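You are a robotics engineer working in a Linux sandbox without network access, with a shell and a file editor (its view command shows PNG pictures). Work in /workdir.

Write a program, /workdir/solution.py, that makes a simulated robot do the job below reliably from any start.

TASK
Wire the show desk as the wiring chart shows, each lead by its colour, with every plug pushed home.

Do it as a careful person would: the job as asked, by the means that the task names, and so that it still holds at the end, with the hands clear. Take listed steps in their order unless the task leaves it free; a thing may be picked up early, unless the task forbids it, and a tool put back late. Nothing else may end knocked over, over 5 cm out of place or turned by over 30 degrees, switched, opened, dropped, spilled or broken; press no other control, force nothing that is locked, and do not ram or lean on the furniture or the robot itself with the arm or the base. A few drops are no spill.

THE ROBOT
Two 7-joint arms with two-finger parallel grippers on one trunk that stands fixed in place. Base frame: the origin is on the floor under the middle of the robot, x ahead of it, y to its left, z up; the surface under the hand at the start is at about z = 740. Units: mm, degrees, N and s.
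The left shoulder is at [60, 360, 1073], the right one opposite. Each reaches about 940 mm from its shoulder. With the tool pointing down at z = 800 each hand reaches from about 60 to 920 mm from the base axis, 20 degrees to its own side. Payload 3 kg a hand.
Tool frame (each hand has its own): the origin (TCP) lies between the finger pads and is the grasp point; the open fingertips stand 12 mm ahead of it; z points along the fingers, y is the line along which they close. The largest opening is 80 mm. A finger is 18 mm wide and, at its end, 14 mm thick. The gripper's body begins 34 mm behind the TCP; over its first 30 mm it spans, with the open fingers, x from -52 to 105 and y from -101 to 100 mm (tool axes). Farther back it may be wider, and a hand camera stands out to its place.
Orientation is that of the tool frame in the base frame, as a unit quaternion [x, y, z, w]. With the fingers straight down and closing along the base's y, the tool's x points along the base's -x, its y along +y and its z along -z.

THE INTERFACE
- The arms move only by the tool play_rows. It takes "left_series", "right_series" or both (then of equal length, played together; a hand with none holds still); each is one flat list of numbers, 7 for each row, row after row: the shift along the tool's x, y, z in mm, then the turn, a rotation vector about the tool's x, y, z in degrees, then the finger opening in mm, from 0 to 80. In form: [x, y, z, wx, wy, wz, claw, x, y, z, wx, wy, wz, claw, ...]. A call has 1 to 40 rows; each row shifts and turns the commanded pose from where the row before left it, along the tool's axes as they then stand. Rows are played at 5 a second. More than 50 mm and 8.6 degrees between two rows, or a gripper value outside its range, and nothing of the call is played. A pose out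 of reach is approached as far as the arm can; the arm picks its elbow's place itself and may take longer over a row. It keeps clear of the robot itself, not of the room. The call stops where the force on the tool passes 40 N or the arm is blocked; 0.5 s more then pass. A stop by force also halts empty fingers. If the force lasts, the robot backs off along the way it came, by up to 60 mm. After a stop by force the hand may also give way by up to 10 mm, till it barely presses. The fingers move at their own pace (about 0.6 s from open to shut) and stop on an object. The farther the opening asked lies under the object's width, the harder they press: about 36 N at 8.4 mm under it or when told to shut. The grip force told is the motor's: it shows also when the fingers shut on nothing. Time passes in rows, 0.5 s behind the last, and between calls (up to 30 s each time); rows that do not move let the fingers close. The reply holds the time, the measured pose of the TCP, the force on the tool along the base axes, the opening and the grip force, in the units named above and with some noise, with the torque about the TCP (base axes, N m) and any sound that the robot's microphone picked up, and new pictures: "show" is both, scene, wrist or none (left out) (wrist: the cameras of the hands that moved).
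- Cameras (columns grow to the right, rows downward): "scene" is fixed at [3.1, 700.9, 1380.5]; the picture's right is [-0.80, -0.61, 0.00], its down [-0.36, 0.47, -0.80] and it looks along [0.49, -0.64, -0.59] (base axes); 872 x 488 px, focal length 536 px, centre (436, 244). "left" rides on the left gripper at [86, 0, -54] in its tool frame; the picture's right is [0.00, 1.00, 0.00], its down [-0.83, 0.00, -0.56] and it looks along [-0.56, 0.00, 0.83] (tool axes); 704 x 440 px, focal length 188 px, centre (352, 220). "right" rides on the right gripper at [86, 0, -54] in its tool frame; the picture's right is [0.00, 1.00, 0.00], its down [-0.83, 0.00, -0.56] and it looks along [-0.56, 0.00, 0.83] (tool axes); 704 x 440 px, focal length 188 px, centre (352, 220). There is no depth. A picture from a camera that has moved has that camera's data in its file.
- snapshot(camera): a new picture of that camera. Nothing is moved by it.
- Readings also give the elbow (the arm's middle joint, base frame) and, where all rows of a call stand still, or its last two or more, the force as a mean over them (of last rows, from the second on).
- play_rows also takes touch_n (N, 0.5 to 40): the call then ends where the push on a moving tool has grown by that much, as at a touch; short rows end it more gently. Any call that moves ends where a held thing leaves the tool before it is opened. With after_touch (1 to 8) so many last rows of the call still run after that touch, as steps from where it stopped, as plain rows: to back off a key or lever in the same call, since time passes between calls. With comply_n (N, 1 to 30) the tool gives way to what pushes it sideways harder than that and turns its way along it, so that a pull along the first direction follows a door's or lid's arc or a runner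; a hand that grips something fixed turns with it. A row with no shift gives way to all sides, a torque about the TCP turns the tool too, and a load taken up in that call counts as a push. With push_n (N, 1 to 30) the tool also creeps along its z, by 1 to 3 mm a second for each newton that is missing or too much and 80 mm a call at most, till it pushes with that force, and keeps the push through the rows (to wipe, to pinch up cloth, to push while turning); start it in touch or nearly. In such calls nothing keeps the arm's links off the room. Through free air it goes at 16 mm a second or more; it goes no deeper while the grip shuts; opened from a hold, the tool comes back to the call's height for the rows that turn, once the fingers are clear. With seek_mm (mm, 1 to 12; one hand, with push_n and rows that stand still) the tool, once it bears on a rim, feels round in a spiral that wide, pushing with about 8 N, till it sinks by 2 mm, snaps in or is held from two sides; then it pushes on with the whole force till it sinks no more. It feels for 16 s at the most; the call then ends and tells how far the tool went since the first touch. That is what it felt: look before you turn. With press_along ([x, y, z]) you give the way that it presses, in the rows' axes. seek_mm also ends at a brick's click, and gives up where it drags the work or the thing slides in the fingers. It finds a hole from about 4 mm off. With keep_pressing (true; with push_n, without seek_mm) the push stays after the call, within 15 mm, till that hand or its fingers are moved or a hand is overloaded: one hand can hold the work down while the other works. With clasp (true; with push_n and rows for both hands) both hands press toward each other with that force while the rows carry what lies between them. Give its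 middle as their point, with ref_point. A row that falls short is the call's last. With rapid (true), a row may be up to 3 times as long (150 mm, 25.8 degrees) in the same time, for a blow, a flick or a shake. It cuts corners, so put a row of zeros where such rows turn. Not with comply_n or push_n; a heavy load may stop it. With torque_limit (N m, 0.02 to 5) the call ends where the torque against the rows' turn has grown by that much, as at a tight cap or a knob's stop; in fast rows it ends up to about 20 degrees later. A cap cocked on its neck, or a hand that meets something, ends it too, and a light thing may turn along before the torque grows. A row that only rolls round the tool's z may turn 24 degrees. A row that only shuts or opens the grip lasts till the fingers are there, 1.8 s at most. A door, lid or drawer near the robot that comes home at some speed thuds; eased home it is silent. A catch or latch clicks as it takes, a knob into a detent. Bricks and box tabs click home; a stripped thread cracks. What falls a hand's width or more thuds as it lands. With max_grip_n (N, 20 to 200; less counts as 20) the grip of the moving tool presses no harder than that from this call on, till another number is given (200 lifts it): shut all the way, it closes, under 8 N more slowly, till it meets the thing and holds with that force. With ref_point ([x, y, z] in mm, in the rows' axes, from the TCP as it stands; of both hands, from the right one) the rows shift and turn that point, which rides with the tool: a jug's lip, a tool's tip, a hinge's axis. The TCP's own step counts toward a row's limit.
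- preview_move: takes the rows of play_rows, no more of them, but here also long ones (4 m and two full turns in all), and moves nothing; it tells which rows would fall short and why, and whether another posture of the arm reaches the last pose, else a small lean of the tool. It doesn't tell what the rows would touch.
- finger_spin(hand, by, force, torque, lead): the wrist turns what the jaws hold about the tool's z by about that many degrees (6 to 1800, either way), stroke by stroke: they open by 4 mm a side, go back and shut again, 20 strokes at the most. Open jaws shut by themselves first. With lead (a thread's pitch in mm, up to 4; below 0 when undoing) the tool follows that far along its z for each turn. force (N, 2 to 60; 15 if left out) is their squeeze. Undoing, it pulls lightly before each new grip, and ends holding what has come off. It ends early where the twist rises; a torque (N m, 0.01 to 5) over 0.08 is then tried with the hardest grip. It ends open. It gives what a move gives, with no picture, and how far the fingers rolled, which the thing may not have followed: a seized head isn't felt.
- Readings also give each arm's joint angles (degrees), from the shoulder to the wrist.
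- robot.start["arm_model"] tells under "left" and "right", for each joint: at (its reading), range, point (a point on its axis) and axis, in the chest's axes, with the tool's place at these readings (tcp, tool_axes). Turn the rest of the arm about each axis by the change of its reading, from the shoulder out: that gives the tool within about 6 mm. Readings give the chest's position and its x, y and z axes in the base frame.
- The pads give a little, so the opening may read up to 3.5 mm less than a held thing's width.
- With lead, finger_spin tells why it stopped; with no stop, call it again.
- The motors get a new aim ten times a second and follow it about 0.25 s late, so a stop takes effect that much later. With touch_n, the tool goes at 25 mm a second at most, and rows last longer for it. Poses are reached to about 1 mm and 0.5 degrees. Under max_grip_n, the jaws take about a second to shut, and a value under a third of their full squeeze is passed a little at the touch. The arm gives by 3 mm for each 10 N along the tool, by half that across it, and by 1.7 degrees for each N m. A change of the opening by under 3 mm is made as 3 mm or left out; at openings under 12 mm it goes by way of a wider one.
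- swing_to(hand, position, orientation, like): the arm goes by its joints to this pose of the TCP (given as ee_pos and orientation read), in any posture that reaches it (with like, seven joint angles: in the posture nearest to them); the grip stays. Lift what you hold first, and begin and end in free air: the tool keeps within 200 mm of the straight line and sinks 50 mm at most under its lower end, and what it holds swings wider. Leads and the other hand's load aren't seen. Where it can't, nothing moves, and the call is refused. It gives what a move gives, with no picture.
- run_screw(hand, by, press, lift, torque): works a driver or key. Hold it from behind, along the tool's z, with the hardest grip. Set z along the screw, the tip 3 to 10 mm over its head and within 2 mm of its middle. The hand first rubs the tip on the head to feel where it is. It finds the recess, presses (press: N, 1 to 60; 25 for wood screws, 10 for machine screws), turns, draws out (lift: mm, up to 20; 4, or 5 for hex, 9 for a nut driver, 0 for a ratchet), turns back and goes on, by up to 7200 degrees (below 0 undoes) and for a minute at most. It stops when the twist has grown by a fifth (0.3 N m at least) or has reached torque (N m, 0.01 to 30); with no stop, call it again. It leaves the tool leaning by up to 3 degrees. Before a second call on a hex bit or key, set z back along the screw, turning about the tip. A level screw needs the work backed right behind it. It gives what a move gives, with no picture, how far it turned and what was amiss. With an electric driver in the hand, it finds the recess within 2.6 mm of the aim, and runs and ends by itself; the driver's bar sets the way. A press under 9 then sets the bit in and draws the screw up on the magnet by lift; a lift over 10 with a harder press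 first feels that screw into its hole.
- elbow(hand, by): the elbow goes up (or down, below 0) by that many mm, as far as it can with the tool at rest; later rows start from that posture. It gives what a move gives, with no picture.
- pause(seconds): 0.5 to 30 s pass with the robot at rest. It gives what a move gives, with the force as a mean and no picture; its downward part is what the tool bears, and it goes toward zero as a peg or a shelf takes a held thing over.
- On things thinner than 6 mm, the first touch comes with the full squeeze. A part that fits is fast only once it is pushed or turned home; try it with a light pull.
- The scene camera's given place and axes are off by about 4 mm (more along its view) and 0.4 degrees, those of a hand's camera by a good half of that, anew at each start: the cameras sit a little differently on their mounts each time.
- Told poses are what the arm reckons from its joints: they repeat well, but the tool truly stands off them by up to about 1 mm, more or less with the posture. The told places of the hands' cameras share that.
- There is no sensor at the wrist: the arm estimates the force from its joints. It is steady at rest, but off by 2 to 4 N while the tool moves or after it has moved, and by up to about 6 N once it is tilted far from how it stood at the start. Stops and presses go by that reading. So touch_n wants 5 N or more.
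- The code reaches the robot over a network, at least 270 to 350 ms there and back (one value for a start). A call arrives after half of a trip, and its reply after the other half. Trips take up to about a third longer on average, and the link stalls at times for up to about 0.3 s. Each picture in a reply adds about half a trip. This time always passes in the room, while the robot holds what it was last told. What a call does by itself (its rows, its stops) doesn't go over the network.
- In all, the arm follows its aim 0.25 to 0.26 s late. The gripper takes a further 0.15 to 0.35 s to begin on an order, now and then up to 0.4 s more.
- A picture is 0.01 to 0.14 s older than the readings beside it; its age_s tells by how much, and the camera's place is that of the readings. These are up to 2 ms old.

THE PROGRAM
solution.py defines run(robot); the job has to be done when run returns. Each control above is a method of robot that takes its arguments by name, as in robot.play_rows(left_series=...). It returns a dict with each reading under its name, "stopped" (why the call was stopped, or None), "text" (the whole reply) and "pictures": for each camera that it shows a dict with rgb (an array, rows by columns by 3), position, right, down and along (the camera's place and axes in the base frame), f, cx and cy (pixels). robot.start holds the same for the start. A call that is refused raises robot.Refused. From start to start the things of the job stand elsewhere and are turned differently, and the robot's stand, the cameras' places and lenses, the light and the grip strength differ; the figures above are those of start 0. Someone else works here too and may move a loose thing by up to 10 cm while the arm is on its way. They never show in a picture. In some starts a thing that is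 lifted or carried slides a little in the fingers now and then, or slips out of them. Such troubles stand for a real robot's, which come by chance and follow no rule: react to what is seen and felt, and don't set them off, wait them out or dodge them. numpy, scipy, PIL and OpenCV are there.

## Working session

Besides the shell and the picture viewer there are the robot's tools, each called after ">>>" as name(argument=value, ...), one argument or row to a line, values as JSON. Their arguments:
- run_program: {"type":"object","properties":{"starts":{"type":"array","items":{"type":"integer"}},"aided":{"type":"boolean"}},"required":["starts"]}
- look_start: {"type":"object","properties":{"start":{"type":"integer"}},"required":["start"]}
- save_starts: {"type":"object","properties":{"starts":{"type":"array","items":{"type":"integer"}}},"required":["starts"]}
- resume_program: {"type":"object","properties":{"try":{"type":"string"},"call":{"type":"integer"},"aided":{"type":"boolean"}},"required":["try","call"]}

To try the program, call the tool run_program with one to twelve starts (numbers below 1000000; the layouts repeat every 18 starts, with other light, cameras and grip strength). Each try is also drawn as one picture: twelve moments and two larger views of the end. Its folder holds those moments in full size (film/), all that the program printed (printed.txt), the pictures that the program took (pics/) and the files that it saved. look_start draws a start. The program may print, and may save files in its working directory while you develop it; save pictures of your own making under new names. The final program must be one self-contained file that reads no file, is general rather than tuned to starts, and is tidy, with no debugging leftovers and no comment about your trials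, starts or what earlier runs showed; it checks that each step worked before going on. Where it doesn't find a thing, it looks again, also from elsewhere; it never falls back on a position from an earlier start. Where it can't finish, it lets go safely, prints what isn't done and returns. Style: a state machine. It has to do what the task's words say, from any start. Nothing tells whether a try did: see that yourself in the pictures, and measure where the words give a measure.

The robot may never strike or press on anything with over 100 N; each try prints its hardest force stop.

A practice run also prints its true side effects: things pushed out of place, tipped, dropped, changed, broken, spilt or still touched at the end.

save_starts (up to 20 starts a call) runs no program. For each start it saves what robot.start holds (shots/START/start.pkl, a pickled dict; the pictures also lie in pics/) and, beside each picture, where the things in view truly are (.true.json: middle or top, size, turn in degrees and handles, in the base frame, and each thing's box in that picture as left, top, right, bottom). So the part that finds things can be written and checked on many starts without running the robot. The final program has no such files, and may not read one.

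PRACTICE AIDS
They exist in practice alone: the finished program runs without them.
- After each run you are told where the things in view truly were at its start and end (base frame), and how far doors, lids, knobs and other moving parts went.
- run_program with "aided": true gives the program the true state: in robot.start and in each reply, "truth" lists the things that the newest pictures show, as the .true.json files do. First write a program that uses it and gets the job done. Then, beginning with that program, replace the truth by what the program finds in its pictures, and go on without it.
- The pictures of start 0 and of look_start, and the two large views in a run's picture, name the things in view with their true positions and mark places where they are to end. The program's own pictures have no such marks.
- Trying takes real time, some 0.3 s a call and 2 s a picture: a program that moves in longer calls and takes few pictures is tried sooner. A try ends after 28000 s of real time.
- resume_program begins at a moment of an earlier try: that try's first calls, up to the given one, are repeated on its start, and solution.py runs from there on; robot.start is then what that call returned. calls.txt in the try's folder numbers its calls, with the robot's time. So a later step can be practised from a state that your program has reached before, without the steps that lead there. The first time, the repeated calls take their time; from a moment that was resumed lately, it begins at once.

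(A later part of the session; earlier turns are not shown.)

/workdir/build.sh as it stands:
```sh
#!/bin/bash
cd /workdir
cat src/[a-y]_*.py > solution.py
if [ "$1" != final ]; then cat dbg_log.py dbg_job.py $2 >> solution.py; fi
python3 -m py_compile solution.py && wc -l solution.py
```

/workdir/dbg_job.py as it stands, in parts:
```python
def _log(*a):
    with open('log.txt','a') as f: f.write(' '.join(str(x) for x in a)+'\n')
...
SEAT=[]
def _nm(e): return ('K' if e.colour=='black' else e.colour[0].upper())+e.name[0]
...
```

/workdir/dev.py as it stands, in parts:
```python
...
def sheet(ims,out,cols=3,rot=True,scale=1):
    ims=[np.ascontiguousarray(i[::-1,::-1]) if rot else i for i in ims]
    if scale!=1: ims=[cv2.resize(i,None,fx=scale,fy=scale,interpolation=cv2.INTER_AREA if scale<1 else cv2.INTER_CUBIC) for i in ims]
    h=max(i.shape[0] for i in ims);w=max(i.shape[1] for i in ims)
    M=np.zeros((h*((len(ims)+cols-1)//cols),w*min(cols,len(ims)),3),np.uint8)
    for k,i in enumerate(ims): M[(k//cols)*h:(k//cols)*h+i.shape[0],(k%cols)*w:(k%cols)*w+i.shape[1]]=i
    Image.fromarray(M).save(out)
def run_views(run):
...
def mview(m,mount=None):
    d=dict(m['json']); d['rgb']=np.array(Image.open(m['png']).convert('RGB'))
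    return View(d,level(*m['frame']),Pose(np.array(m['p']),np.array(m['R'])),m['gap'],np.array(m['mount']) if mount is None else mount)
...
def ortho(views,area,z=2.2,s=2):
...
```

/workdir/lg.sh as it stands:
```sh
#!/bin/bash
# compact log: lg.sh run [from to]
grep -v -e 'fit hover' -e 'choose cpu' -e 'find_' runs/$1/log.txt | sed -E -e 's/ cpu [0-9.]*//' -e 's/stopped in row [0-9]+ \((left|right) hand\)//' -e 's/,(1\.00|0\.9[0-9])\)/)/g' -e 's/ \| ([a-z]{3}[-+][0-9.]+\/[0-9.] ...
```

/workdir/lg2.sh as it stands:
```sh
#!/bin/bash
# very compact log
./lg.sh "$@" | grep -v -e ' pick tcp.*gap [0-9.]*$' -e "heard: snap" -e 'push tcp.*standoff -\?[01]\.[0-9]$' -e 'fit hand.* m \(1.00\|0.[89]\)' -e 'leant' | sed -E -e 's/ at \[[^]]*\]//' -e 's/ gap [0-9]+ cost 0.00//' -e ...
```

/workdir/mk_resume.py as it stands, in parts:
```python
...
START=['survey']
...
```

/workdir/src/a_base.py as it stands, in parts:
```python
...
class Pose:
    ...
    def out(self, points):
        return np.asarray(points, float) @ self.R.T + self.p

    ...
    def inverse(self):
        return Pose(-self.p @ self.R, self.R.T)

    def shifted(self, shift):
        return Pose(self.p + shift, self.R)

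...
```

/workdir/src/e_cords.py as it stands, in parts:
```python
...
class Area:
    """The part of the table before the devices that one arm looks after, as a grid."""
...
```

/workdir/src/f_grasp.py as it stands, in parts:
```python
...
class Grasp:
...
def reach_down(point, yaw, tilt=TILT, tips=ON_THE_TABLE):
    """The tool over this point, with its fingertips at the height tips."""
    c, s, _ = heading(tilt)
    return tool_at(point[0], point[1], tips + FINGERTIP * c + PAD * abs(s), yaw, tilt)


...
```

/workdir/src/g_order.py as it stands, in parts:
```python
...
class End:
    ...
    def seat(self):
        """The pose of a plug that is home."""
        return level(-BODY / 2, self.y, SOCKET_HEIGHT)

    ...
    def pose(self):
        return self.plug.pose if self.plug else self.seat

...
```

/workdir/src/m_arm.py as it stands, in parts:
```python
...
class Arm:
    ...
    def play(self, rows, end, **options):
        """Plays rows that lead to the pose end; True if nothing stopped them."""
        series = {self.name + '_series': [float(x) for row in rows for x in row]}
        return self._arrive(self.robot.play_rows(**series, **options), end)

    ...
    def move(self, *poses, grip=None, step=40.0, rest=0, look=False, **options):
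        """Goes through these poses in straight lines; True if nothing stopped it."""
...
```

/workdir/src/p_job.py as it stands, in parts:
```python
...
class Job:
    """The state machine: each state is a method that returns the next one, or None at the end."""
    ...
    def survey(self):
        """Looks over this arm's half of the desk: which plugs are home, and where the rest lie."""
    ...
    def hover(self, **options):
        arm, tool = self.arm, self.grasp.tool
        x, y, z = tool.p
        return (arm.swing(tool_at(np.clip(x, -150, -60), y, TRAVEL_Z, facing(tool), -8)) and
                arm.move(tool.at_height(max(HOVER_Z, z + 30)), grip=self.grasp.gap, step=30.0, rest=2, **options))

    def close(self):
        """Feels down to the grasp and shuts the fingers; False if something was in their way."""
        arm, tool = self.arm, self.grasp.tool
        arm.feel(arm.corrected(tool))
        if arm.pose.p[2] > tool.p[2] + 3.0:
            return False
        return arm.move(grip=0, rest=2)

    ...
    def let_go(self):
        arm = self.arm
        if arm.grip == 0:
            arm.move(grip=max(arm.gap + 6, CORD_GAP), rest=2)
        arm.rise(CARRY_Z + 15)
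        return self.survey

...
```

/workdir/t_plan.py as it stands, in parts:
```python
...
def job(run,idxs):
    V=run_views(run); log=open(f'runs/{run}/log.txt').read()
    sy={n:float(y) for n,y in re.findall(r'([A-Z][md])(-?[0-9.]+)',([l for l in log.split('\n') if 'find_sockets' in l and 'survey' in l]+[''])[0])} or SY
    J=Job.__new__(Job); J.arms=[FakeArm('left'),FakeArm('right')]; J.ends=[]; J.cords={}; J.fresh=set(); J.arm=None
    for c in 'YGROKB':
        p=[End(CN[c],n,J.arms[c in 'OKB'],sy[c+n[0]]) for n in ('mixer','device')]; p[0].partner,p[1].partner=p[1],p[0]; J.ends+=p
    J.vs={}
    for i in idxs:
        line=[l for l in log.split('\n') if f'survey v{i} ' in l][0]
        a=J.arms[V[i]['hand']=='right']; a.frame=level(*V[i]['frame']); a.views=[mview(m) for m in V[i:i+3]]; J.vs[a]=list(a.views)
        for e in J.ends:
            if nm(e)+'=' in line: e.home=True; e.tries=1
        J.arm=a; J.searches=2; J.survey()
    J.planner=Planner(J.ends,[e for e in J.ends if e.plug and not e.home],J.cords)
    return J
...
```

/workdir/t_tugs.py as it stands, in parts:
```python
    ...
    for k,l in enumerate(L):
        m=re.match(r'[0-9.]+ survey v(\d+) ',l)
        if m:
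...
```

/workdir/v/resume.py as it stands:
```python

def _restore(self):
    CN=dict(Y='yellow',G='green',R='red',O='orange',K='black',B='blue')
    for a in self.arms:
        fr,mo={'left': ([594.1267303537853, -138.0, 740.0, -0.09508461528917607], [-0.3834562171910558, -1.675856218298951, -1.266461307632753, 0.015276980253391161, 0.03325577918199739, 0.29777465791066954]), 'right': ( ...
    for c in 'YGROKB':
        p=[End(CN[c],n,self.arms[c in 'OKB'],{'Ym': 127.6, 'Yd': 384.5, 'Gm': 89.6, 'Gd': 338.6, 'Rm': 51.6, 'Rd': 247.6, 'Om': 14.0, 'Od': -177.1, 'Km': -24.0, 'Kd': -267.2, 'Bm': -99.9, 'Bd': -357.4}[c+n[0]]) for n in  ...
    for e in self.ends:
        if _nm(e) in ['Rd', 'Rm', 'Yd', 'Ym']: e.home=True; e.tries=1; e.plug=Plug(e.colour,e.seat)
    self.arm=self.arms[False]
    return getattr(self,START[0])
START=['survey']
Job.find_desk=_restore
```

>>> run_program(
  starts=[20,21,22,23,24,33,25,31,28,19,30,34],
  aided=true,
)

```text
start 20: the program ran to its end; ended at 766 s after 333 calls; force stops 0; side effects: none; picture: runs/015_start20/film.png
truly, at the start (base frame, mm): yellow lead middle [404.0, 132.0, 743.0]; yellow plug middle [523.0, 179.0, 746.0], turned -82.0 degrees; yellow plug middle [532.0, 120.0, 746.0], turned -82.0 degrees; green lead middle [314.0, 254.0, 743.0]; green plug middle [433.0, 306.0, 747.0], turned -80.0 degrees; green plug middle [444.0, 247.0, 747.0], turned -80.0 degrees; red lead middle [363.0, 35.0, 744.0]; red plug middle [490.0, 76.0, 747.0], turned -83.0 degrees; red plug middle [491.0, 14.0, 747.0], turned -88.0 degrees; orange lead middle [326.0, -247.0, 745.0]; orange plug middle [414.0, -154.0, 746.0], turned -59.0 degrees; orange plug middle [447.0, -205.0, 746.0], turned -56.0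 degrees; black lead middle [380.0, -42.0, 743.0]; black plug middle [508.0, -42.0, 746.0], turned -103.0 degrees; black plug middle [495.0, -101.0, 746.0], turned -104.0 degrees; blue lead middle [397.0, -240.0, 743.0]
truly, at the end (base frame, mm): yellow lead middle [477.0, 200.0, 754.0]; yellow plug middle [579.0, 346.0, 772.0], turned -86.0 degrees; yellow plug middle [580.0, 90.0, 773.0], turned -90.0 degrees; green lead middle [472.0, 175.0, 757.0]; green plug middle [582.0, 301.0, 772.0], turned -89.0 degrees; green plug middle [582.0, 52.0, 772.0], turned -91.0 degrees; red lead middle [474.0, 105.0, 755.0]; red plug middle [591.0, 210.0, 772.0], turned -90.0 degrees; red plug middle [591.0, 14.0, 772.0], turned -90.0 degrees; orange lead middle [465.0, -120.0, 754.0]; orange plug middle [580.0, -24.0, 772.0], turned -90.0 degrees; orange plug middle [580.0, -215.0, 772.0], turned -90.0 degrees; black lead middle [472.0, -181.0, 756.0]; black plug middle [581.0, -62.0, 772.0], turned -90.0 degrees; black plug middle [581.0, -305.0, 772.0], turned -90.0 degrees; blue lead middle [474.0, -266.0, 755.0]
left: []

start 21: the program ran to its end; ended at 730 s after 309 calls; force stops 0; side effects: none; picture: runs/015_start21/film.png
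truly, at the start (base frame, mm): yellow lead middle [349.0, 195.0, 743.0]; yellow plug middle [477.0, 200.0, 746.0], turned -101.0 degrees; yellow plug middle [465.0, 141.0, 746.0], turned -101.0 degrees; green lead middle [285.0, 316.0, 743.0]; green plug middle [414.0, 303.0, 747.0], turned -109.0 degrees; green plug middle [395.0, 247.0, 747.0], turned -109.0 degrees; red lead middle [314.0, 76.0, 743.0]; red plug middle [446.0, 76.0, 747.0], turned -104.0 degrees; red plug middle [432.0, 17.0, 747.0], turned -103.0 degrees; orange lead middle [340.0, -218.0, 743.0]; orange plug middle [453.0, -159.0, 745.0], turned -76.0 degrees; orange plug middle [468.0, -217.0, 745.0], turned -76.0 degrees; black lead middle [349.0, -66.0, 743.0]; black plug middle [470.0, -23.0, 746.0], turned -84.0 degrees; black plug middle [477.0, -82.0, 746.0], turned -84.0 degrees; blue lead middle [337.0, -419.0, 743.0]
truly, at the end (base frame, mm): yellow lead middle [426.0, 217.0, 754.0]; yellow plug middle [530.0, 347.0, 772.0], turned -89.0 degrees; yellow plug middle [530.0, 90.0, 772.0], turned -90.0 degrees; green lead middle [423.0, 178.0, 754.0]; green plug middle [532.0, 301.0, 772.0], turned -90.0 degrees; green plug middle [532.0, 52.0, 772.0], turned -90.0 degrees; red lead middle [423.0, 115.0, 756.0]; red plug middle [541.0, 210.0, 772.0], turned -90.0 degrees; red plug middle [541.0, 14.0, 772.0], turned -90.0 degrees; orange lead middle [419.0, -129.0, 753.0]; orange plug middle [530.0, -24.0, 772.0], turned -89.0 degrees; orange plug middle [531.0, -215.0, 772.0], turned -90.0 degrees; black lead middle [423.0, -173.0, 754.0]; black plug middle [531.0, -62.0, 772.0], turned -90.0 degrees; black plug middle [531.0, -305.0, 771.0], turned -90.0 degrees; blue lead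 middle [424.0, -265.0, 755.0]
left: []

start 22: the program ran to its end; ended at 620 s after 283 calls; force stops 0; side effects: none; picture: runs/015_start22/film.png
truly, at the start (base frame, mm): yellow lead middle [534.0, 148.0, 743.0]; yellow plug middle [657.0, 113.0, 746.0], turned -119.0 degrees; yellow plug middle [628.0, 61.0, 746.0], turned -119.0 degrees; green lead middle [478.0, 268.0, 743.0]; green plug middle [602.0, 307.0, 747.0], turned -86.0 degrees; green plug middle [606.0, 247.0, 747.0], turned -86.0 degrees; red lead middle [510.0, 20.0, 743.0]; red plug middle [639.0, -6.0, 747.0], turned -115.0 degrees; red plug middle [613.0, -61.0, 747.0], turned -115.0 degrees; orange lead middle [437.0, -325.0, 743.0]; orange plug middle [537.0, -245.0, 745.0], turned -65.0 degrees; orange plug middle [563.0, -299.0, 745.0], turned -65.0 degrees; black lead middle [501.0, -196.0, 743.0]; black plug middle [620.0, -149.0, 746.0], turned -82.0 degrees; black plug middle [629.0, -208.0, 746.0], turned -82.0 degrees; blue lead middle [495.0, -489.0, 743.0]
truly, at the end (base frame, mm): yellow lead middle [576.0, 159.0, 755.0]; yellow plug middle [680.0, 296.0, 772.0], turned -87.0 degrees; yellow plug middle [680.0, 40.0, 772.0], turned -90.0 degrees; green lead middle [575.0, 138.0, 756.0]; green plug middle [682.0, 251.0, 772.0], turned -90.0 degrees; green plug middle [682.0, 2.0, 772.0], turned -90.0 degrees; red lead middle [574.0, 60.0, 755.0]; red plug middle [691.0, 160.0, 772.0], turned -90.0 degrees; red plug middle [691.0, -36.0, 772.0], turned -90.0 degrees; orange lead middle [565.0, -171.0, 754.0]; orange plug middle [680.0, -74.0, 772.0], turned -89.0 degrees; orange plug middle [680.0, -265.0, 772.0], turned -91.0 degrees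; black lead middle [573.0, -231.0, 754.0]; black plug middle [681.0, -112.0, 772.0], turned -90.0 degrees; black plug middle [681.0, -355.0, 772.0], turned -90.0 degrees; blue lead middle [574.0, -316.0, 756.0]
left: []

start 23: the program ran to its end; ended at 988 s after 418 calls; force stops 0; side effects: none; picture: runs/015_start23/film.png
truly, at the start (base frame, mm): yellow lead middle [332.0, 117.0, 744.0]; yellow plug middle [440.0, 187.0, 746.0], turned -70.0 degrees; yellow plug middle [458.0, 131.0, 746.0], turned -75.0 degrees; green lead middle [422.0, 337.0, 743.0]; green plug middle [548.0, 367.0, 747.0], turned -90.0 degrees; green plug middle [548.0, 307.0, 747.0], turned -90.0 degrees; red lead middle [352.0, 69.0, 745.0]; red plug middle [481.0, 54.0, 747.0], turned -105.0 degrees; red plug middle [467.0, 9.0, 747.0], turned -105.0 degrees; orange lead middle [371.0, -157.0, 743.0]; orange plug middle [498.0, -168.0, 745.0], turned -108.0 degrees; orange plug middle [479.0, -225.0, 745.0], turned -108.0 degrees; black lead middle [371.0, -33.0, 743.0]; black plug middle [499.0, -44.0, 746.0], turned -109.0 degrees; black plug middle [479.0, -101.0, 746.0], turned -109.0 degrees; blue lead middle [409.0, -342.0, 743.0]
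truly, at the end (base frame, mm): yellow lead middle [479.0, 216.0, 755.0]; yellow plug middle [580.0, 347.0, 772.0], turned -89.0 degrees; yellow plug middle [580.0, 90.0, 772.0], turned -90.0 degrees; green lead middle [487.0, 212.0, 755.0]; green plug middle [582.0, 302.0, 772.0], turned -92.0 degrees; green plug middle [582.0, 53.0, 772.0], turned -92.0 degrees; red lead middle [553.0, 151.0, 763.0]; red plug middle [591.0, 14.0, 772.0], turned -90.0 degrees; red plug middle [591.0, 210.0, 772.0], turned -90.0 degrees; orange lead middle [465.0, -121.0, 754.0]; orange plug middle [580.0, -24.0, 772.0], turned -90.0 degrees; orange plug middle [581.0, -215.0, 772.0], turned -90.0 degrees; black lead middle [473.0, -181.0, 756.0]; black plug middle [581.0, -62.0, 772.0], turned -90.0 degrees; black plug middle [581.0, -305.0, 772.0], turned -90.0 degrees; blue lead middle [474.0, -268.0, 755.0]
left: []

start 24: the program ran to its end; ended at 841 s after 354 calls; force stops 0; side effects: none; picture: runs/015_start24/film.png
truly, at the start (base frame, mm): yellow lead middle [463.0, 291.0, 743.0]; yellow plug middle [589.0, 315.0, 746.0], turned -93.0 degrees; yellow plug middle [586.0, 255.0, 746.0], turned -93.0 degrees; green lead middle [423.0, 429.0, 743.0]; green plug middle [553.0, 421.0, 747.0], turned -107.0 degrees; green plug middle [535.0, 363.0, 747.0], turned -107.0 degrees; red lead middle [466.0, 125.0, 743.0]; red plug middle [593.0, 155.0, 747.0], turned -90.0 degrees; red plug middle [593.0, 95.0, 747.0], turned -90.0 degrees; orange lead middle [385.0, -143.0, 744.0]; orange plug middle [504.0, -98.0, 746.0], turned -86.0 degrees; orange plug middle [514.0, -159.0, 745.0], turned -81.0 degrees; black lead middle [436.0, -75.0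, 743.0]; black plug middle [537.0, 7.0, 746.0], turned -64.0 degrees; black plug middle [560.0, -49.0, 746.0], turned -64.0 degrees; blue lead middle [456.0, -278.0, 743.0]
truly, at the end (base frame, mm): yellow lead middle [526.0, 309.0, 754.0]; yellow plug middle [630.0, 447.0, 772.0], turned -89.0 degrees; yellow plug middle [630.0, 190.0, 771.0], turned -90.0 degrees; green lead middle [525.0, 284.0, 757.0]; green plug middle [632.0, 401.0, 773.0], turned -90.0 degrees; green plug middle [632.0, 153.0, 772.0], turned -91.0 degrees; red lead middle [526.0, 201.0, 755.0]; red plug middle [641.0, 310.0, 772.0], turned -90.0 degrees; red plug middle [641.0, 114.0, 772.0], turned -90.0 degrees; orange lead middle [515.0, -20.0, 754.0]; orange plug middle [630.0, 76.0, 772.0], turned -89.0 degrees; orange plug middle [630.0, -114.0, 772.0], turned -90.0 degrees; black lead middle [529.0, -55.0, 756.0]; black plug middle [630.0, 39.0, 772.0], turned -92.0 degrees; black plug middle [630.0, -204.0, 772.0], turned -93.0 degrees; blue lead middle [523.0, -165.0, 756.0]
left: []

start 33: the program ran to its end; ended at 645 s after 283 calls; force stops 0; side effects: none; picture: runs/015_start33/film.png
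truly, at the start (base frame, mm): yellow lead middle [428.0, 41.0, 745.0]; yellow plug middle [527.0, 123.0, 746.0], turned -65.0 degrees; yellow plug middle [553.0, 69.0, 746.0], turned -64.0 degrees; green lead middle [389.0, 245.0, 743.0]; green plug middle [518.0, 254.0, 747.0], turned -99.0 degrees; green plug middle [509.0, 194.0, 747.0], turned -99.0 degrees; red lead middle [444.0, -7.0, 743.0]; red plug middle [572.0, 24.0, 747.0], turned -89.0 degrees; red plug middle [572.0, -36.0, 747.0], turned -90.0 degrees; orange lead middle [419.0, -284.0, 743.0]; orange plug middle [542.0, -249.0, 745.0], turned -88.0 degrees; orange plug middle [544.0, -309.0, 745.0], turned -88.0 degrees; black lead middle [463.0, -116.0, 743.0]; black plug middle [590.0, -131.0, 746.0], turned -110.0 degrees; black plug middle [569.0, -188.0, 746.0], turned -110.0 degrees; blue lead middle [355.0, -409.0, 743.0]
truly, at the end (base frame, mm): yellow lead middle [538.0, 136.0, 761.0]; yellow plug middle [628.0, 295.0, 773.0], turned -84.0 degrees; yellow plug middle [630.0, 40.0, 772.0], turned -91.0 degrees; green lead middle [523.0, 125.0, 755.0]; green plug middle [632.0, 251.0, 772.0], turned -90.0 degrees; green plug middle [632.0, 2.0, 772.0], turned -90.0 degrees; red lead middle [571.0, 36.0, 770.0]; red plug middle [641.0, 160.0, 772.0], turned -90.0 degrees; red plug middle [641.0, -36.0, 772.0], turned -90.0 degrees; orange lead middle [518.0, -187.0, 754.0]; orange plug middle [630.0, -74.0, 772.0], turned -90.0 degrees; orange plug middle [631.0, -265.0, 772.0], turned -90.0 degrees; black lead middle [526.0, -222.0, 756.0]; black plug middle [631.0, -112.0, 772.0], turned -90.0 degrees; black plug middle [631.0, -355.0, 772.0], turned -90.0 degrees; blue lead middle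 [524.0, -315.0, 757.0]
left: []

start 25: the program ran to its end; ended at 772 s after 331 calls; force stops 0; side effects: none; picture: runs/015_start25/film.png
truly, at the start (base frame, mm): yellow lead middle [353.0, 236.0, 744.0]; yellow plug middle [483.0, 223.0, 746.0], turned -103.0 degrees; yellow plug middle [460.0, 171.0, 746.0], turned -107.0 degrees; green lead middle [357.0, 303.0, 744.0]; green plug middle [462.0, 377.0, 747.0], turned -67.0 degrees; green plug middle [487.0, 322.0, 747.0], turned -70.0 degrees; red lead middle [343.0, 112.0, 745.0]; red plug middle [462.0, 148.0, 749.0], turned 115.0 degrees; red plug middle [466.0, 95.0, 747.0], turned 76.0 degrees; orange lead middle [388.0, -136.0, 743.0]; orange plug middle [516.0, -145.0, 745.0], turned -108.0 degrees; orange plug middle [497.0, -202.0, 745.0], turned -108.0 degrees; black lead middle [419.0, -1.0, 743.0]; black plug middle [547.0, -6.0, 746.0], turned -106.0 degrees; black plug middle [532.0, -64.0, 746.0], turned -106.0 degrees; blue lead middle [380.0, -232.0, 743.0]
truly, at the end (base frame, mm): yellow lead middle [508.0, 252.0, 777.0]; yellow plug middle [579.0, 396.0, 772.0], turned -85.0 degrees; yellow plug middle [580.0, 140.0, 772.0], turned -90.0 degrees; green lead middle [503.0, 221.0, 772.0]; green plug middle [582.0, 351.0, 772.0], turned -90.0 degrees; green plug middle [582.0, 102.0, 773.0], turned -90.0 degrees; red lead middle [491.0, 161.0, 761.0]; red plug middle [591.0, 260.0, 772.0], turned 90.0 degrees; red plug middle [591.0, 64.0, 772.0], turned 90.0 degrees; orange lead middle [465.0, -69.0, 754.0]; orange plug middle [580.0, 26.0, 772.0], turned -90.0 degrees; orange plug middle [580.0, -164.0, 772.0], turned -91.0 degrees; black lead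 middle [476.0, -138.0, 759.0]; black plug middle [581.0, -12.0, 772.0], turned -90.0 degrees; black plug middle [581.0, -255.0, 772.0], turned -90.0 degrees; blue lead middle [474.0, -216.0, 755.0]
left: []

start 31: the program ran to its end; ended at 734 s after 312 calls; force stops 0; side effects: none; picture: runs/015_start31/film.png
truly, at the start (base frame, mm): yellow lead middle [374.0, 105.0, 744.0]; yellow plug middle [503.0, 102.0, 746.0], turned -109.0 degrees; yellow plug middle [485.0, 43.0, 746.0], turned -103.0 degrees; green lead middle [356.0, 136.0, 745.0]; green plug middle [441.0, 231.0, 747.0], turned -57.0 degrees; green plug middle [479.0, 186.0, 747.0], turned -56.0 degrees; red lead middle [383.0, -40.0, 743.0]; red plug middle [513.0, -28.0, 747.0], turned -98.0 degrees; red plug middle [505.0, -88.0, 747.0], turned -98.0 degrees; orange lead middle [401.0, -348.0, 744.0]; orange plug middle [506.0, -276.0, 745.0], turned -68.0 degrees; orange plug middle [529.0, -331.0, 745.0], turned -68.0 degrees; black lead middle [400.0, -137.0, 743.0]; black plug middle [527.0, -156.0, 746.0], turned -112.0 degrees; black plug middle [505.0, -212.0, 746.0], turned -112.0 degrees; blue lead middle [313.0, -361.0, 743.0]
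truly, at the end (base frame, mm): yellow lead middle [475.0, 119.0, 754.0]; yellow plug middle [580.0, 247.0, 772.0], turned -90.0 degrees; yellow plug middle [580.0, -10.0, 772.0], turned -90.0 degrees; green lead middle [496.0, 78.0, 764.0]; green plug middle [582.0, 201.0, 773.0], turned 89.0 degrees; green plug middle [582.0, -47.0, 772.0], turned 89.0 degrees; red lead middle [474.0, 14.0, 755.0]; red plug middle [591.0, 110.0, 772.0], turned -90.0 degrees; red plug middle [591.0, -86.0, 772.0], turned -90.0 degrees; orange lead middle [469.0, -235.0, 752.0]; orange plug middle [580.0, -124.0, 772.0], turned -90.0 degrees; orange plug middle [581.0, -315.0, 772.0], turned -90.0 degrees; black lead middle [472.0, -284.0, 754.0]; black plug middle [581.0, -162.0, 772.0], turned -90.0 degrees; black plug middle [581.0, -405.0, 772.0], turned -90.0 degrees; blue lead middle [476.0, -369.0, 757.0]
left: []

start 28: the program ran to its end; ended at 739 s after 330 calls; force stops 0; side effects: none; picture: runs/015_start28/film.png
truly, at the start (base frame, mm): yellow lead middle [473.0, 303.0, 744.0]; yellow plug middle [595.0, 260.0, 746.0], turned -124.0 degrees; yellow plug middle [561.0, 210.0, 746.0], turned -124.0 degrees; green lead middle [482.0, 331.0, 744.0]; green plug middle [595.0, 395.0, 747.0], turned -78.0 degrees; green plug middle [612.0, 336.0, 747.0], turned -74.0 degrees; red lead middle [462.0, 93.0, 743.0]; red plug middle [584.0, 142.0, 747.0], turned -81.0 degrees; red plug middle [593.0, 83.0, 747.0], turned -81.0 degrees; orange lead middle [424.0, -70.0, 743.0]; orange plug middle [546.0, -31.0, 746.0], turned -86.0 degrees; orange plug middle [550.0, -90.0, 745.0], turned -86.0 degrees; black lead middle [526.0, -10.0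, 743.0]; black plug middle [646.0, -54.0, 746.0], turned -123.0 degrees; black plug middle [613.0, -104.0, 746.0], turned -123.0 degrees; blue lead middle [521.0, -209.0, 743.0]
truly, at the end (base frame, mm): yellow lead middle [579.0, 263.0, 752.0]; yellow plug middle [680.0, 397.0, 772.0], turned -90.0 degrees; yellow plug middle [680.0, 140.0, 772.0], turned -90.0 degrees; green lead middle [578.0, 235.0, 754.0]; green plug middle [682.0, 351.0, 772.0], turned -90.0 degrees; green plug middle [682.0, 102.0, 772.0], turned -90.0 degrees; red lead middle [573.0, 164.0, 756.0]; red plug middle [691.0, 260.0, 772.0], turned -90.0 degrees; red plug middle [691.0, 64.0, 772.0], turned -90.0 degrees; orange lead middle [564.0, -68.0, 755.0]; orange plug middle [680.0, 26.0, 772.0], turned -89.0 degrees; orange plug middle [681.0, -165.0, 772.0], turned -90.0 degrees; black lead middle [572.0, -141.0, 754.0]; black plug middle [681.0, -12.0, 772.0], turned -89.0 degrees; black plug middle [680.0, -255.0, 771.0], turned -91.0 degrees; blue lead middle [585.0, -201.0, 755.0]
left: []

start 19: the program ran to its end; ended at 699 s after 300 calls; force stops 0; side effects: none; picture: runs/015_start19/film.png
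truly, at the start (base frame, mm): yellow lead middle [386.0, 191.0, 744.0]; yellow plug middle [508.0, 209.0, 746.0], turned -97.0 degrees; yellow plug middle [513.0, 150.0, 746.0], turned -93.0 degrees; green lead middle [362.0, 262.0, 744.0]; green plug middle [490.0, 310.0, 747.0], turned -79.0 degrees; green plug middle [484.0, 253.0, 747.0], turned -82.0 degrees; red lead middle [398.0, -24.0, 743.0]; red plug middle [502.0, 56.0, 747.0], turned -65.0 degrees; red plug middle [527.0, 2.0, 747.0], turned -65.0 degrees; orange lead middle [313.0, -148.0, 744.0]; orange plug middle [447.0, -145.0, 746.0], turned -102.0 degrees; orange plug middle [421.0, -202.0, 747.0], turned -99.0 degrees; black lead middle [408.0, -154.0, 744.0]; black plug middle [507.0, -70.0, 746.0], turned -62.0 degrees; black plug middle [532.0, -125.0, 746.0], turned -64.0 degrees; blue lead middle [425.0, -259.0, 743.0]
truly, at the end (base frame, mm): yellow lead middle [476.0, 221.0, 754.0]; yellow plug middle [580.0, 347.0, 772.0], turned -90.0 degrees; yellow plug middle [580.0, 90.0, 772.0], turned -90.0 degrees; green lead middle [473.0, 175.0, 755.0]; green plug middle [582.0, 301.0, 772.0], turned -90.0 degrees; green plug middle [582.0, 52.0, 772.0], turned -90.0 degrees; red lead middle [473.0, 114.0, 756.0]; red plug middle [591.0, 210.0, 772.0], turned -90.0 degrees; red plug middle [591.0, 14.0, 772.0], turned -90.0 degrees; orange lead middle [465.0, -124.0, 755.0]; orange plug middle [580.0, -24.0, 772.0], turned -90.0 degrees; orange plug middle [581.0, -215.0, 772.0], turned -90.0 degrees; black lead middle [472.0, -186.0, 754.0]; black plug middle [581.0, -62.0, 772.0], turned -90.0 degrees; black plug middle [581.0, -304.0, 772.0], turned -91.0 degrees; blue lead middle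 [475.0, -270.0, 754.0]
left: []

start 30: the program ran to its end; ended at 818 s after 344 calls; force stops 1, the hardest at 40 N; side effects: none; picture: runs/015_start30/film.png
truly, at the start (base frame, mm): yellow lead middle [410.0, 52.0, 743.0]; yellow plug middle [527.0, 103.0, 746.0], turned -80.0 degrees; yellow plug middle [537.0, 44.0, 746.0], turned -80.0 degrees; green lead middle [433.0, 206.0, 743.0]; green plug middle [560.0, 231.0, 747.0], turned -92.0 degrees; green plug middle [558.0, 171.0, 747.0], turned -92.0 degrees; red lead middle [512.0, -8.0, 743.0]; red plug middle [641.0, 16.0, 747.0], turned -93.0 degrees; red plug middle [638.0, -44.0, 747.0], turned -92.0 degrees; orange lead middle [408.0, -290.0, 743.0]; orange plug middle [513.0, -217.0, 745.0], turned -69.0 degrees; orange plug middle [535.0, -273.0, 745.0], turned -70.0 degrees; black lead middle [443.0, -123.0, 743.0]; black plug middle [566.0, -85.0, 746.0], turned -86.0 degrees; black plug middle [570.0, -145.0, 746.0], turned -86.0 degrees; blue lead middle [401.0, -348.0, 743.0]
truly, at the end (base frame, mm): yellow lead middle [589.0, 135.0, 762.0]; yellow plug middle [679.0, 296.0, 773.0], turned -85.0 degrees; yellow plug middle [680.0, 40.0, 772.0], turned -90.0 degrees; green lead middle [573.0, 126.0, 755.0]; green plug middle [682.0, 251.0, 772.0], turned -90.0 degrees; green plug middle [682.0, 2.0, 772.0], turned -90.0 degrees; red lead middle [621.0, 36.0, 769.0]; red plug middle [691.0, 160.0, 772.0], turned -90.0 degrees; red plug middle [691.0, -36.0, 772.0], turned -90.0 degrees; orange lead middle [578.0, -193.0, 767.0]; orange plug middle [680.0, -74.0, 771.0], turned -88.0 degrees; orange plug middle [680.0, -265.0, 772.0], turned -90.0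 degrees; black lead middle [578.0, -222.0, 755.0]; black plug middle [681.0, -112.0, 772.0], turned -90.0 degrees; black plug middle [681.0, -355.0, 772.0], turned -90.0 degrees; blue lead middle [591.0, -284.0, 766.0]
left: []

start 34: the program ran to its end; ended at 771 s after 329 calls; force stops 0; side effects: none; picture: runs/015_start34/film.png
truly, at the start (base frame, mm): yellow lead middle [524.0, 116.0, 743.0]; yellow plug middle [630.0, 188.0, 746.0], turned -69.0 degrees; yellow plug middle [651.0, 132.0, 746.0], turned -69.0 degrees; green lead middle [442.0, 250.0, 743.0]; green plug middle [553.0, 318.0, 747.0], turned -72.0 degrees; green plug middle [572.0, 261.0, 747.0], turned -72.0 degrees; red lead middle [495.0, 29.0, 743.0]; red plug middle [616.0, 80.0, 747.0], turned -81.0 degrees; red plug middle [626.0, 21.0, 747.0], turned -81.0 degrees; orange lead middle [460.0, -178.0, 743.0]; orange plug middle [588.0, -189.0, 745.0], turned -109.0 degrees; orange plug middle [568.0, -246.0, 745.0], turned -108.0 degrees; black lead middle [506.0, -77.0, 743.0]; black plug middle [622.0, -23.0, 746.0], turned -79.0 degrees; black plug middle [634.0, -82.0, 746.0], turned -79.0 degrees; blue lead middle [469.0, -299.0, 743.0]
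truly, at the end (base frame, mm): yellow lead middle [588.0, 186.0, 761.0]; yellow plug middle [678.0, 345.0, 772.0], turned -85.0 degrees; yellow plug middle [680.0, 91.0, 772.0], turned -91.0 degrees; green lead middle [573.0, 176.0, 756.0]; green plug middle [682.0, 301.0, 772.0], turned -90.0 degrees; green plug middle [682.0, 52.0, 772.0], turned -90.0 degrees; red lead middle [621.0, 89.0, 770.0]; red plug middle [691.0, 210.0, 772.0], turned -90.0 degrees; red plug middle [691.0, 14.0, 772.0], turned -90.0 degrees; orange lead middle [568.0, -118.0, 754.0]; orange plug middle [680.0, -24.0, 772.0], turned -90.0 degrees; orange plug middle [681.0, -215.0, 772.0], turned -90.0 degrees; black lead middle [577.0, -168.0, 754.0]; black plug middle [680.0, -61.0, 772.0], turned -92.0 degrees; black plug middle [681.0, -305.0, 772.0], turned -90.0 degrees; blue lead middle [574.0, -265.0, 756.0]
left: []
```

```bash
cd /workdir && cat > t_end.py <<'E'
# top views of the last survey of each arm
from t_plan import *
ims=[]
for arg in sys.argv[2:]:
    run,h=arg.split(':'); V=run_views(run); log=open(f'runs/{run}/log.txt').read()
    i=[int(x) for x in re.findall(r'survey v(\d+) ',log) if V[int(x)]['hand'][0]==h][-1]
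    im,f=ortho([mview(m) for m in V[i:i+3]],Area(1 if h=='l' else -1),s=float(sys.argv[1])); im=im[:int(im.shape[0]*.8)].copy(); cv2.putText(im,arg,(3,12),0,.45,(255,0,255),1); ims.append(im)
sheet(ims,'v/a.png',2,rot=False)
E
python3 t_end.py 1.3 015_start33:l 015_start34:l 015_start30:l 015_start25:l 015_start20:l 015_start23:l
python3 - <<'E'
import json
for r in (33,34,30,25,20,22):
    last=None; out=[]
    for l in open(f'/workdir/runs/015_start{r}/views.jsonl'):
        v=json.loads(l); Y=[t for t in v['truth'] if 'yellow' in t['name'] and t['centre'][2]>765]
        if not Y or v['hand']!='left' or 'survey' not in v['tag']: continue
        t=max(Y,key=lambda t:t['centre'][1])
        if t['centre'][1]-v['frame'][1]<380: continue
        s=(t['centre'],t['yaw'])
        if s!=last: out.append(f"{v['t']} {v['tag'][7:]} {s}")
        last=s
    print(r,*out,sep='\n  ')
E
```

```text
33
  174.8 Yd ([630.0, 297.0, 772.0], -90.0)
  303.6 Gm ([628.0, 295.0, 773.0], -84.0)
34
  233.6 Yd ([680.0, 347.0, 773.0], -90.0)
  281.3 Ym ([680.0, 347.0, 772.0], -89.0)
  409.4 Gm ([678.0, 345.0, 773.0], -85.0)
  759.8 Bd ([678.0, 345.0, 772.0], -85.0)
30
  132.8 Yd ([680.0, 297.0, 772.0], -90.0)
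  226.6 Rd ([680.0, 297.0, 772.0], -89.0)
  310.3 Gm ([679.0, 296.0, 773.0], -85.0)
25
  130.4 Yd ([580.0, 397.0, 772.0], -90.0)
  299.6 Gm ([579.0, 396.0, 773.0], -85.0)
  745.5 Gm ([579.0, 396.0, 772.0], -85.0)
20
  328.7 Yd ([580.0, 347.0, 773.0], -90.0)
  370.6 Rd ([580.0, 347.0, 773.0], -89.0)
  454.1 Gm ([579.0, 346.0, 772.0], -86.0)
22
  170.9 Yd ([680.0, 297.0, 773.0], -91.0)
  213.7 Rd ([680.0, 297.0, 773.0], -90.0)
  256.1 Rm ([680.0, 297.0, 772.0], -89.0)
  295.3 Gd ([680.0, 296.0, 772.0], -87.0)
```

View /workdir/v/a.png

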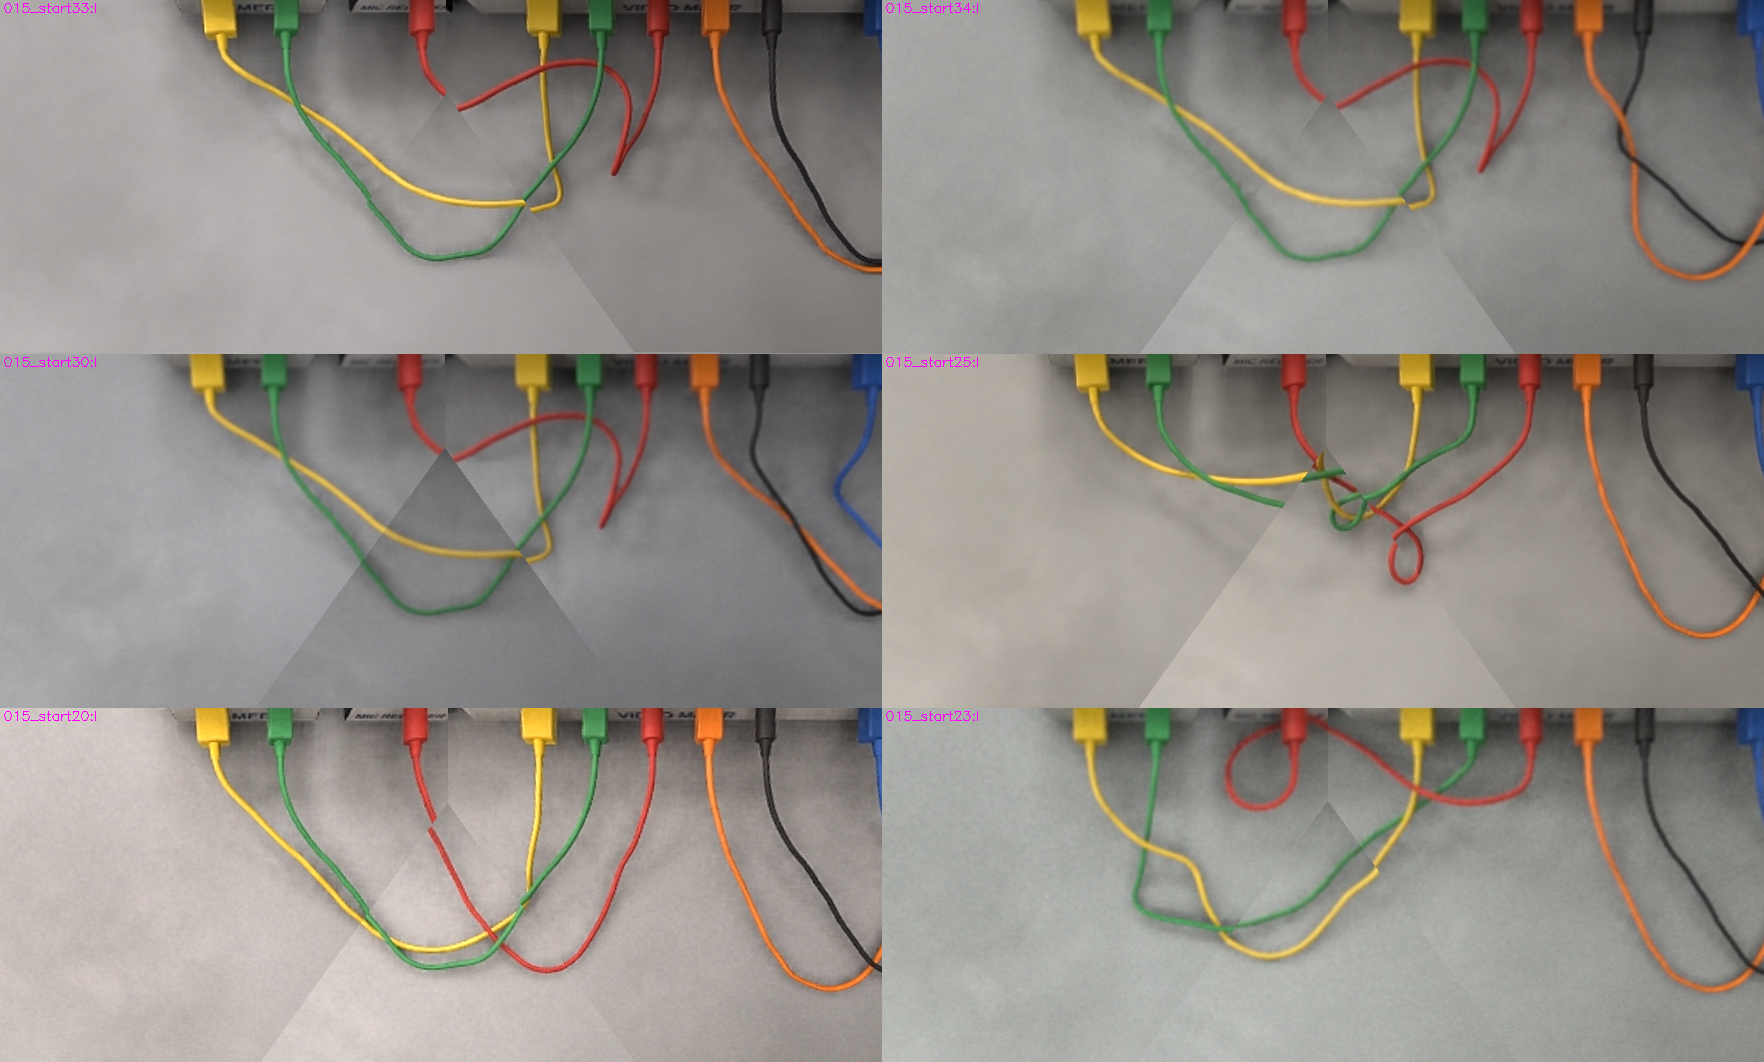

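```bash
cd /workdir && cat > exp_skew.py <<'E'
def _tr(self):
    return [(t['centre'],t['yaw']) for t in self.arm.reply.get('truth',[]) if 'yellow plug' in t['name']]
def _exp(self):
    arm=self.arm; self.searches=2; self.survey(); _log('truth',_tr(self),SEAT)
    e=self.end=[e for e in self.ends if _nm(e)=='Yd'][0]; _log(e.plug.pose.p-e.seat.p,e.plug.pose.yaw)
    def take():
        self.grasp=Grasp(reach_down(e.seat.out([-4,0,0]),0,8,26),28.0)
        self.hover(); ok=self.close(); arm.move(look=True); _log('take',ok,arm.gap,arm.reply['left_force'],_tr(self))
        self.held=arm.pose.inverse()@e.seat
    take()
    arm.play([[0.0]*7]*10,arm.aim,push_n=25,press_along=arm.pose.R[0].tolist(),show='wrist'); _log('pushed',arm.pose.p,arm.reply['left_force'],_tr(self))
    self.let_go(); self.searches=2; self.survey(); _log('truth',_tr(self))
    take()
    for k in range(9):
        arm.move(arm.aim.shifted([-1,0,0]),rest=3,look=True); _log('pull',k+1,arm.pose.p,arm.reply['left_force'],_tr(self))
    return None
Job.exp=_exp; START[0]='exp'
E
./lg2.sh 015_start33 200 320 | cut -c1-150; python3 mk_resume.py 015_start33 310.8 exp_skew.py
```

```text
211.0 push tcp [-14.6 250.3 39. ] yaw 0.0 tilt 4.6 gap 13.8 standoff -5.3
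225.2 v33 Gm(-137,285,6.8,-9) Gd(-128,344,6.4,-8) Rm(-80,59,7.7,-40)
225.2 > Rm try1 yaw -40 | Gm:0.1 Gd:X Km:0.1 Bm:0.3
252.8 push tcp [-13.7 54. 39.1] yaw -0.3 tilt 4.9 gap 14.0 standoff -2.7
268.9 v38 Gm(-137,285,7.0,-9) Gd(-128,344,6.7,-8)
268.9 > Gm try1 yaw -9 gap 22 cost 0.08 | Gm:0.1 Gd:X Km:0.1 Bm:0.3
 ! short 284.6 [-106.9 98.9 77.6] [7.8 0.3]
 ! short 286.9 [-39.4 84.8 76.8] [7.9 0.5]
310.4 v43 Gd(-122,339,6.5,58)
310.4 > Gd try1 yaw 58 | Km:0.1 Bm:0.3
1560 solution.py
[] ['Gm', 'Rd', 'Rm', 'Yd', 'Ym'] l
```

```bash
cd /workdir && python3 mk_resume.py 015_start33 310.4 exp_skew.py; awk '$1>270 && $1<304' runs/015_start33/joints.txt; grep -h 'short' runs/015_*/log.txt | wc -l; for r in runs/015_*; do echo $r $(grep -h 'short' $r/log.txt | awk '{print $3}'); done; grep -h -v snap runs/015_*/log.txt | grep '!' | grep -v short | cut -c1-200
```

```text
1560 solution.py
['138 310.4 s play_rows\n'] ['Gm', 'Rd', 'Rm', 'Yd', 'Ym'] l
272.8 l pick [504 195 880] t-8 y-9 q [ 17   9   3 137   1  41  10] e [ 186  317 1371]
274.6 l pick [504 195 804] t8 y-9 q [ 21  19  -2 146  -7   8  18] e [ 228  298 1346]
277.9 l pick [505 196 754] t8 y-9 q [ 22  28  -3 144  -8   1  18] e [ 265  280 1314]
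279.6 l pick [505 196 754] t8 y-9 q [ 22  28  -3 144  -8   1  18] e [ 265  280 1314]
281.5 l lift [497 196 815] t8 y-9 q [ 21  16  -2 148  -7   9  18] e [ 215  302 1355]
284.6 l carry [538   9 818] t-25 y-0 q [25 40  9 98  8 64 28] e [ 294  238 1265]
286.9 l line_up [606  -5 817] t8 y-0 q [ 36  37  -2 108  -8  28  41] e [ 268  213 1277]
289.4 l line_up [609   3 779] t9 y-0 q [ 36  41  -2 107  -8  24  41] e [ 282  206 1256]
290.8 l line_up [611   1 779] t9 y-0 q [ 36  42  -2 106  -8  25  41] e [ 283  205 1255]
295.2 l push [629   2 778] t7 y-0 q [ 34  44  -1 102  -7  29  39] e [ 292  207 1245]
296.9 l let_go [629   2 778] t7 y0 q [ 34  44  -1 102  -7  29  39] e [ 292  207 1245]
298.5 l let_go [629   2 830] t7 y0 q [ 34  38  -1 103  -7  33  38] e [ 276  218 1273]
299.6 l survey [629   2 830] t7 y0 q [ 34  38  -1 103  -7  33  38] e [ 276  218 1273]
301.5 l survey [600 -20 900] t-18 y-0 q [27 39  7 85  6 71 30] e [ 290  231 1265]
303.6 l survey [600 -20 900] t-18 y-0 q [27 39  7 85  6 71 30] e [ 290  231 1265]
25
runs/015_start19
runs/015_start20
runs/015_start21 490.2 493.8
runs/015_start22
runs/015_start23 231.4 233.6
runs/015_start24 601.0 603.3
runs/015_start25 292.3
runs/015_start28
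runs/015_start30 291.8 294.2 524.9 535.3 668.3 670.1 696.2 697.4 718.4 719.6 721.0 786.7
runs/015_start31 362.0
runs/015_start33 284.6 286.9
runs/015_start34 129.0 392.0 394.4
     ! 489.2 [ -17.6 -257.4   40.7] F [-1.3, -0.8, -2.3] gap 11.6 ['the right : [13.2, -0.1, -1.5]', 'stopped in row 10 (right hand): sank; ']
     ! 907.6 [-175.5   29.1   20.1] F [-4.7, 0.6, -0.5] gap 2.2 ["stopped in row 14 (left hand): the force on the tool changed by as much as was asked; the commanded pose now lies on the row's lin"]
     ! 456.0 [-129.6  323.2   16.6] F [-0.9, 1.1, 1.8] gap 11.9 ["stopped in row 5 (left hand): the force on the tool changed by as much as was asked; the commanded pose now lies on the row's line"]
     ! 438.6 [-119.  -198.7   14.1] F [1.4, -1.6, 0.3] gap 26.3 ['stopped in row 5 (right hand): the force on the tool passed its limit at 40 N (the readings are from after the stop); ']
     ! 695.0 [ -23.5 -339.    42.8] F [-0.6, -1.9, 0.2] gap 20.3 ['the right : [0.5, 0.3, 0.9]', 'stopped in row 10 (right hand): sank; ']
     ! 698.9 [ -31.5 -336.3   75.1] F [0.8, -1.5, -1.1] gap 20.3 ['heard: pop']
     ! 717.0 [ -26.4 -347.1   41.7] F [3.7, -2.1, -3.4] gap 20.3 ['the right : [1.7, 0.8, 1.7]', 'stopped in row 10 (right hand): sank; ']
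     ! 729.2 [-127.5 -347.6   23.4] F [0.2, -1.8, 0.3] gap 19.6 ["stopped in row 6 (right hand): the force on the tool changed by as much as was asked; the commanded pose now lies on the row's lin"]
     ! 782.2 [ -20.8 -347.2   39.8] F [-9.3, -3.5, -0.2] gap 20.2 ['the right : [2.6, 0.5, 0.1]']
     ! 357.4 [-20.8 335.2  44.3] F [-6.3, 0.1, -11.6] gap 15.2 ['the left : [3.4, 1.0, 1.2]']
     ! 123.9 [-20.  -17.8  41.9] F [-3.5, -1.8, 0.0] gap 11.6 ['the right : [3.6, -0.4, 3.2]', 'stopped in row 10 (right hand): sank; ']
```

>>> resume_program(
  try="015_start33",
  call=138,
  aided=true,
)

```text
start 33: the program ran to its end; ended at 380 s after 34 calls; force stops 0; side effects: sd yellow lead a is still touched; picture: runs/016_start33/film.png
truly, at the start (base frame, mm): yellow lead middle [428.0, 41.0, 745.0]; yellow plug middle [527.0, 123.0, 746.0], turned -65.0 degrees; yellow plug middle [553.0, 69.0, 746.0], turned -64.0 degrees; green lead middle [389.0, 245.0, 743.0]; green plug middle [518.0, 254.0, 747.0], turned -99.0 degrees; green plug middle [509.0, 194.0, 747.0], turned -99.0 degrees; red lead middle [444.0, -7.0, 743.0]; red plug middle [572.0, 24.0, 747.0], turned -89.0 degrees; red plug middle [572.0, -36.0, 747.0], turned -90.0 degrees; orange lead middle [419.0, -284.0, 743.0]; orange plug middle [542.0, -249.0, 745.0], turned -88.0 degrees; orange plug middle [544.0, -309.0, 745.0], turned -88.0 degrees; black lead middle [463.0, -116.0, 743.0]; black plug middle [590.0, -131.0, 746.0], turned -110.0 degrees; black plug middle [569.0, -188.0, 746.0], turned -110.0 degrees; blue lead middle [355.0, -409.0, 743.0]
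truly, at the end (base frame, mm): yellow lead middle [537.0, 134.0, 765.0]; yellow plug middle [621.0, 298.0, 772.0], turned -90.0 degrees; yellow plug middle [630.0, 40.0, 772.0], turned -91.0 degrees; green lead middle [482.0, 85.0, 749.0]; green plug middle [524.0, 250.0, 747.0], turned -33.0 degrees; green plug middle [632.0, 2.0, 772.0], turned -90.0 degrees; red lead middle [571.0, 36.0, 770.0]; red plug middle [641.0, 160.0, 772.0], turned -90.0 degrees; red plug middle [641.0, -36.0, 772.0], turned -90.0 degrees; orange lead middle [419.0, -284.0, 743.0]; orange plug middle [542.0, -249.0, 745.0], turned -88.0 degrees; orange plug middle [544.0, -309.0, 745.0], turned -88.0 degrees; black lead middle [463.0, -116.0, 743.0]; black plug middle [590.0, -131.0, 746.0], turned -110.0 degrees; black plug middle [569.0, -188.0, 746.0], turned -110.0 degrees; blue lead middle [355.0, -409.0, 743.0]
left: ['Gd', 'Om', 'Od', 'Km', 'Kd', 'Bm', 'Bd']
```

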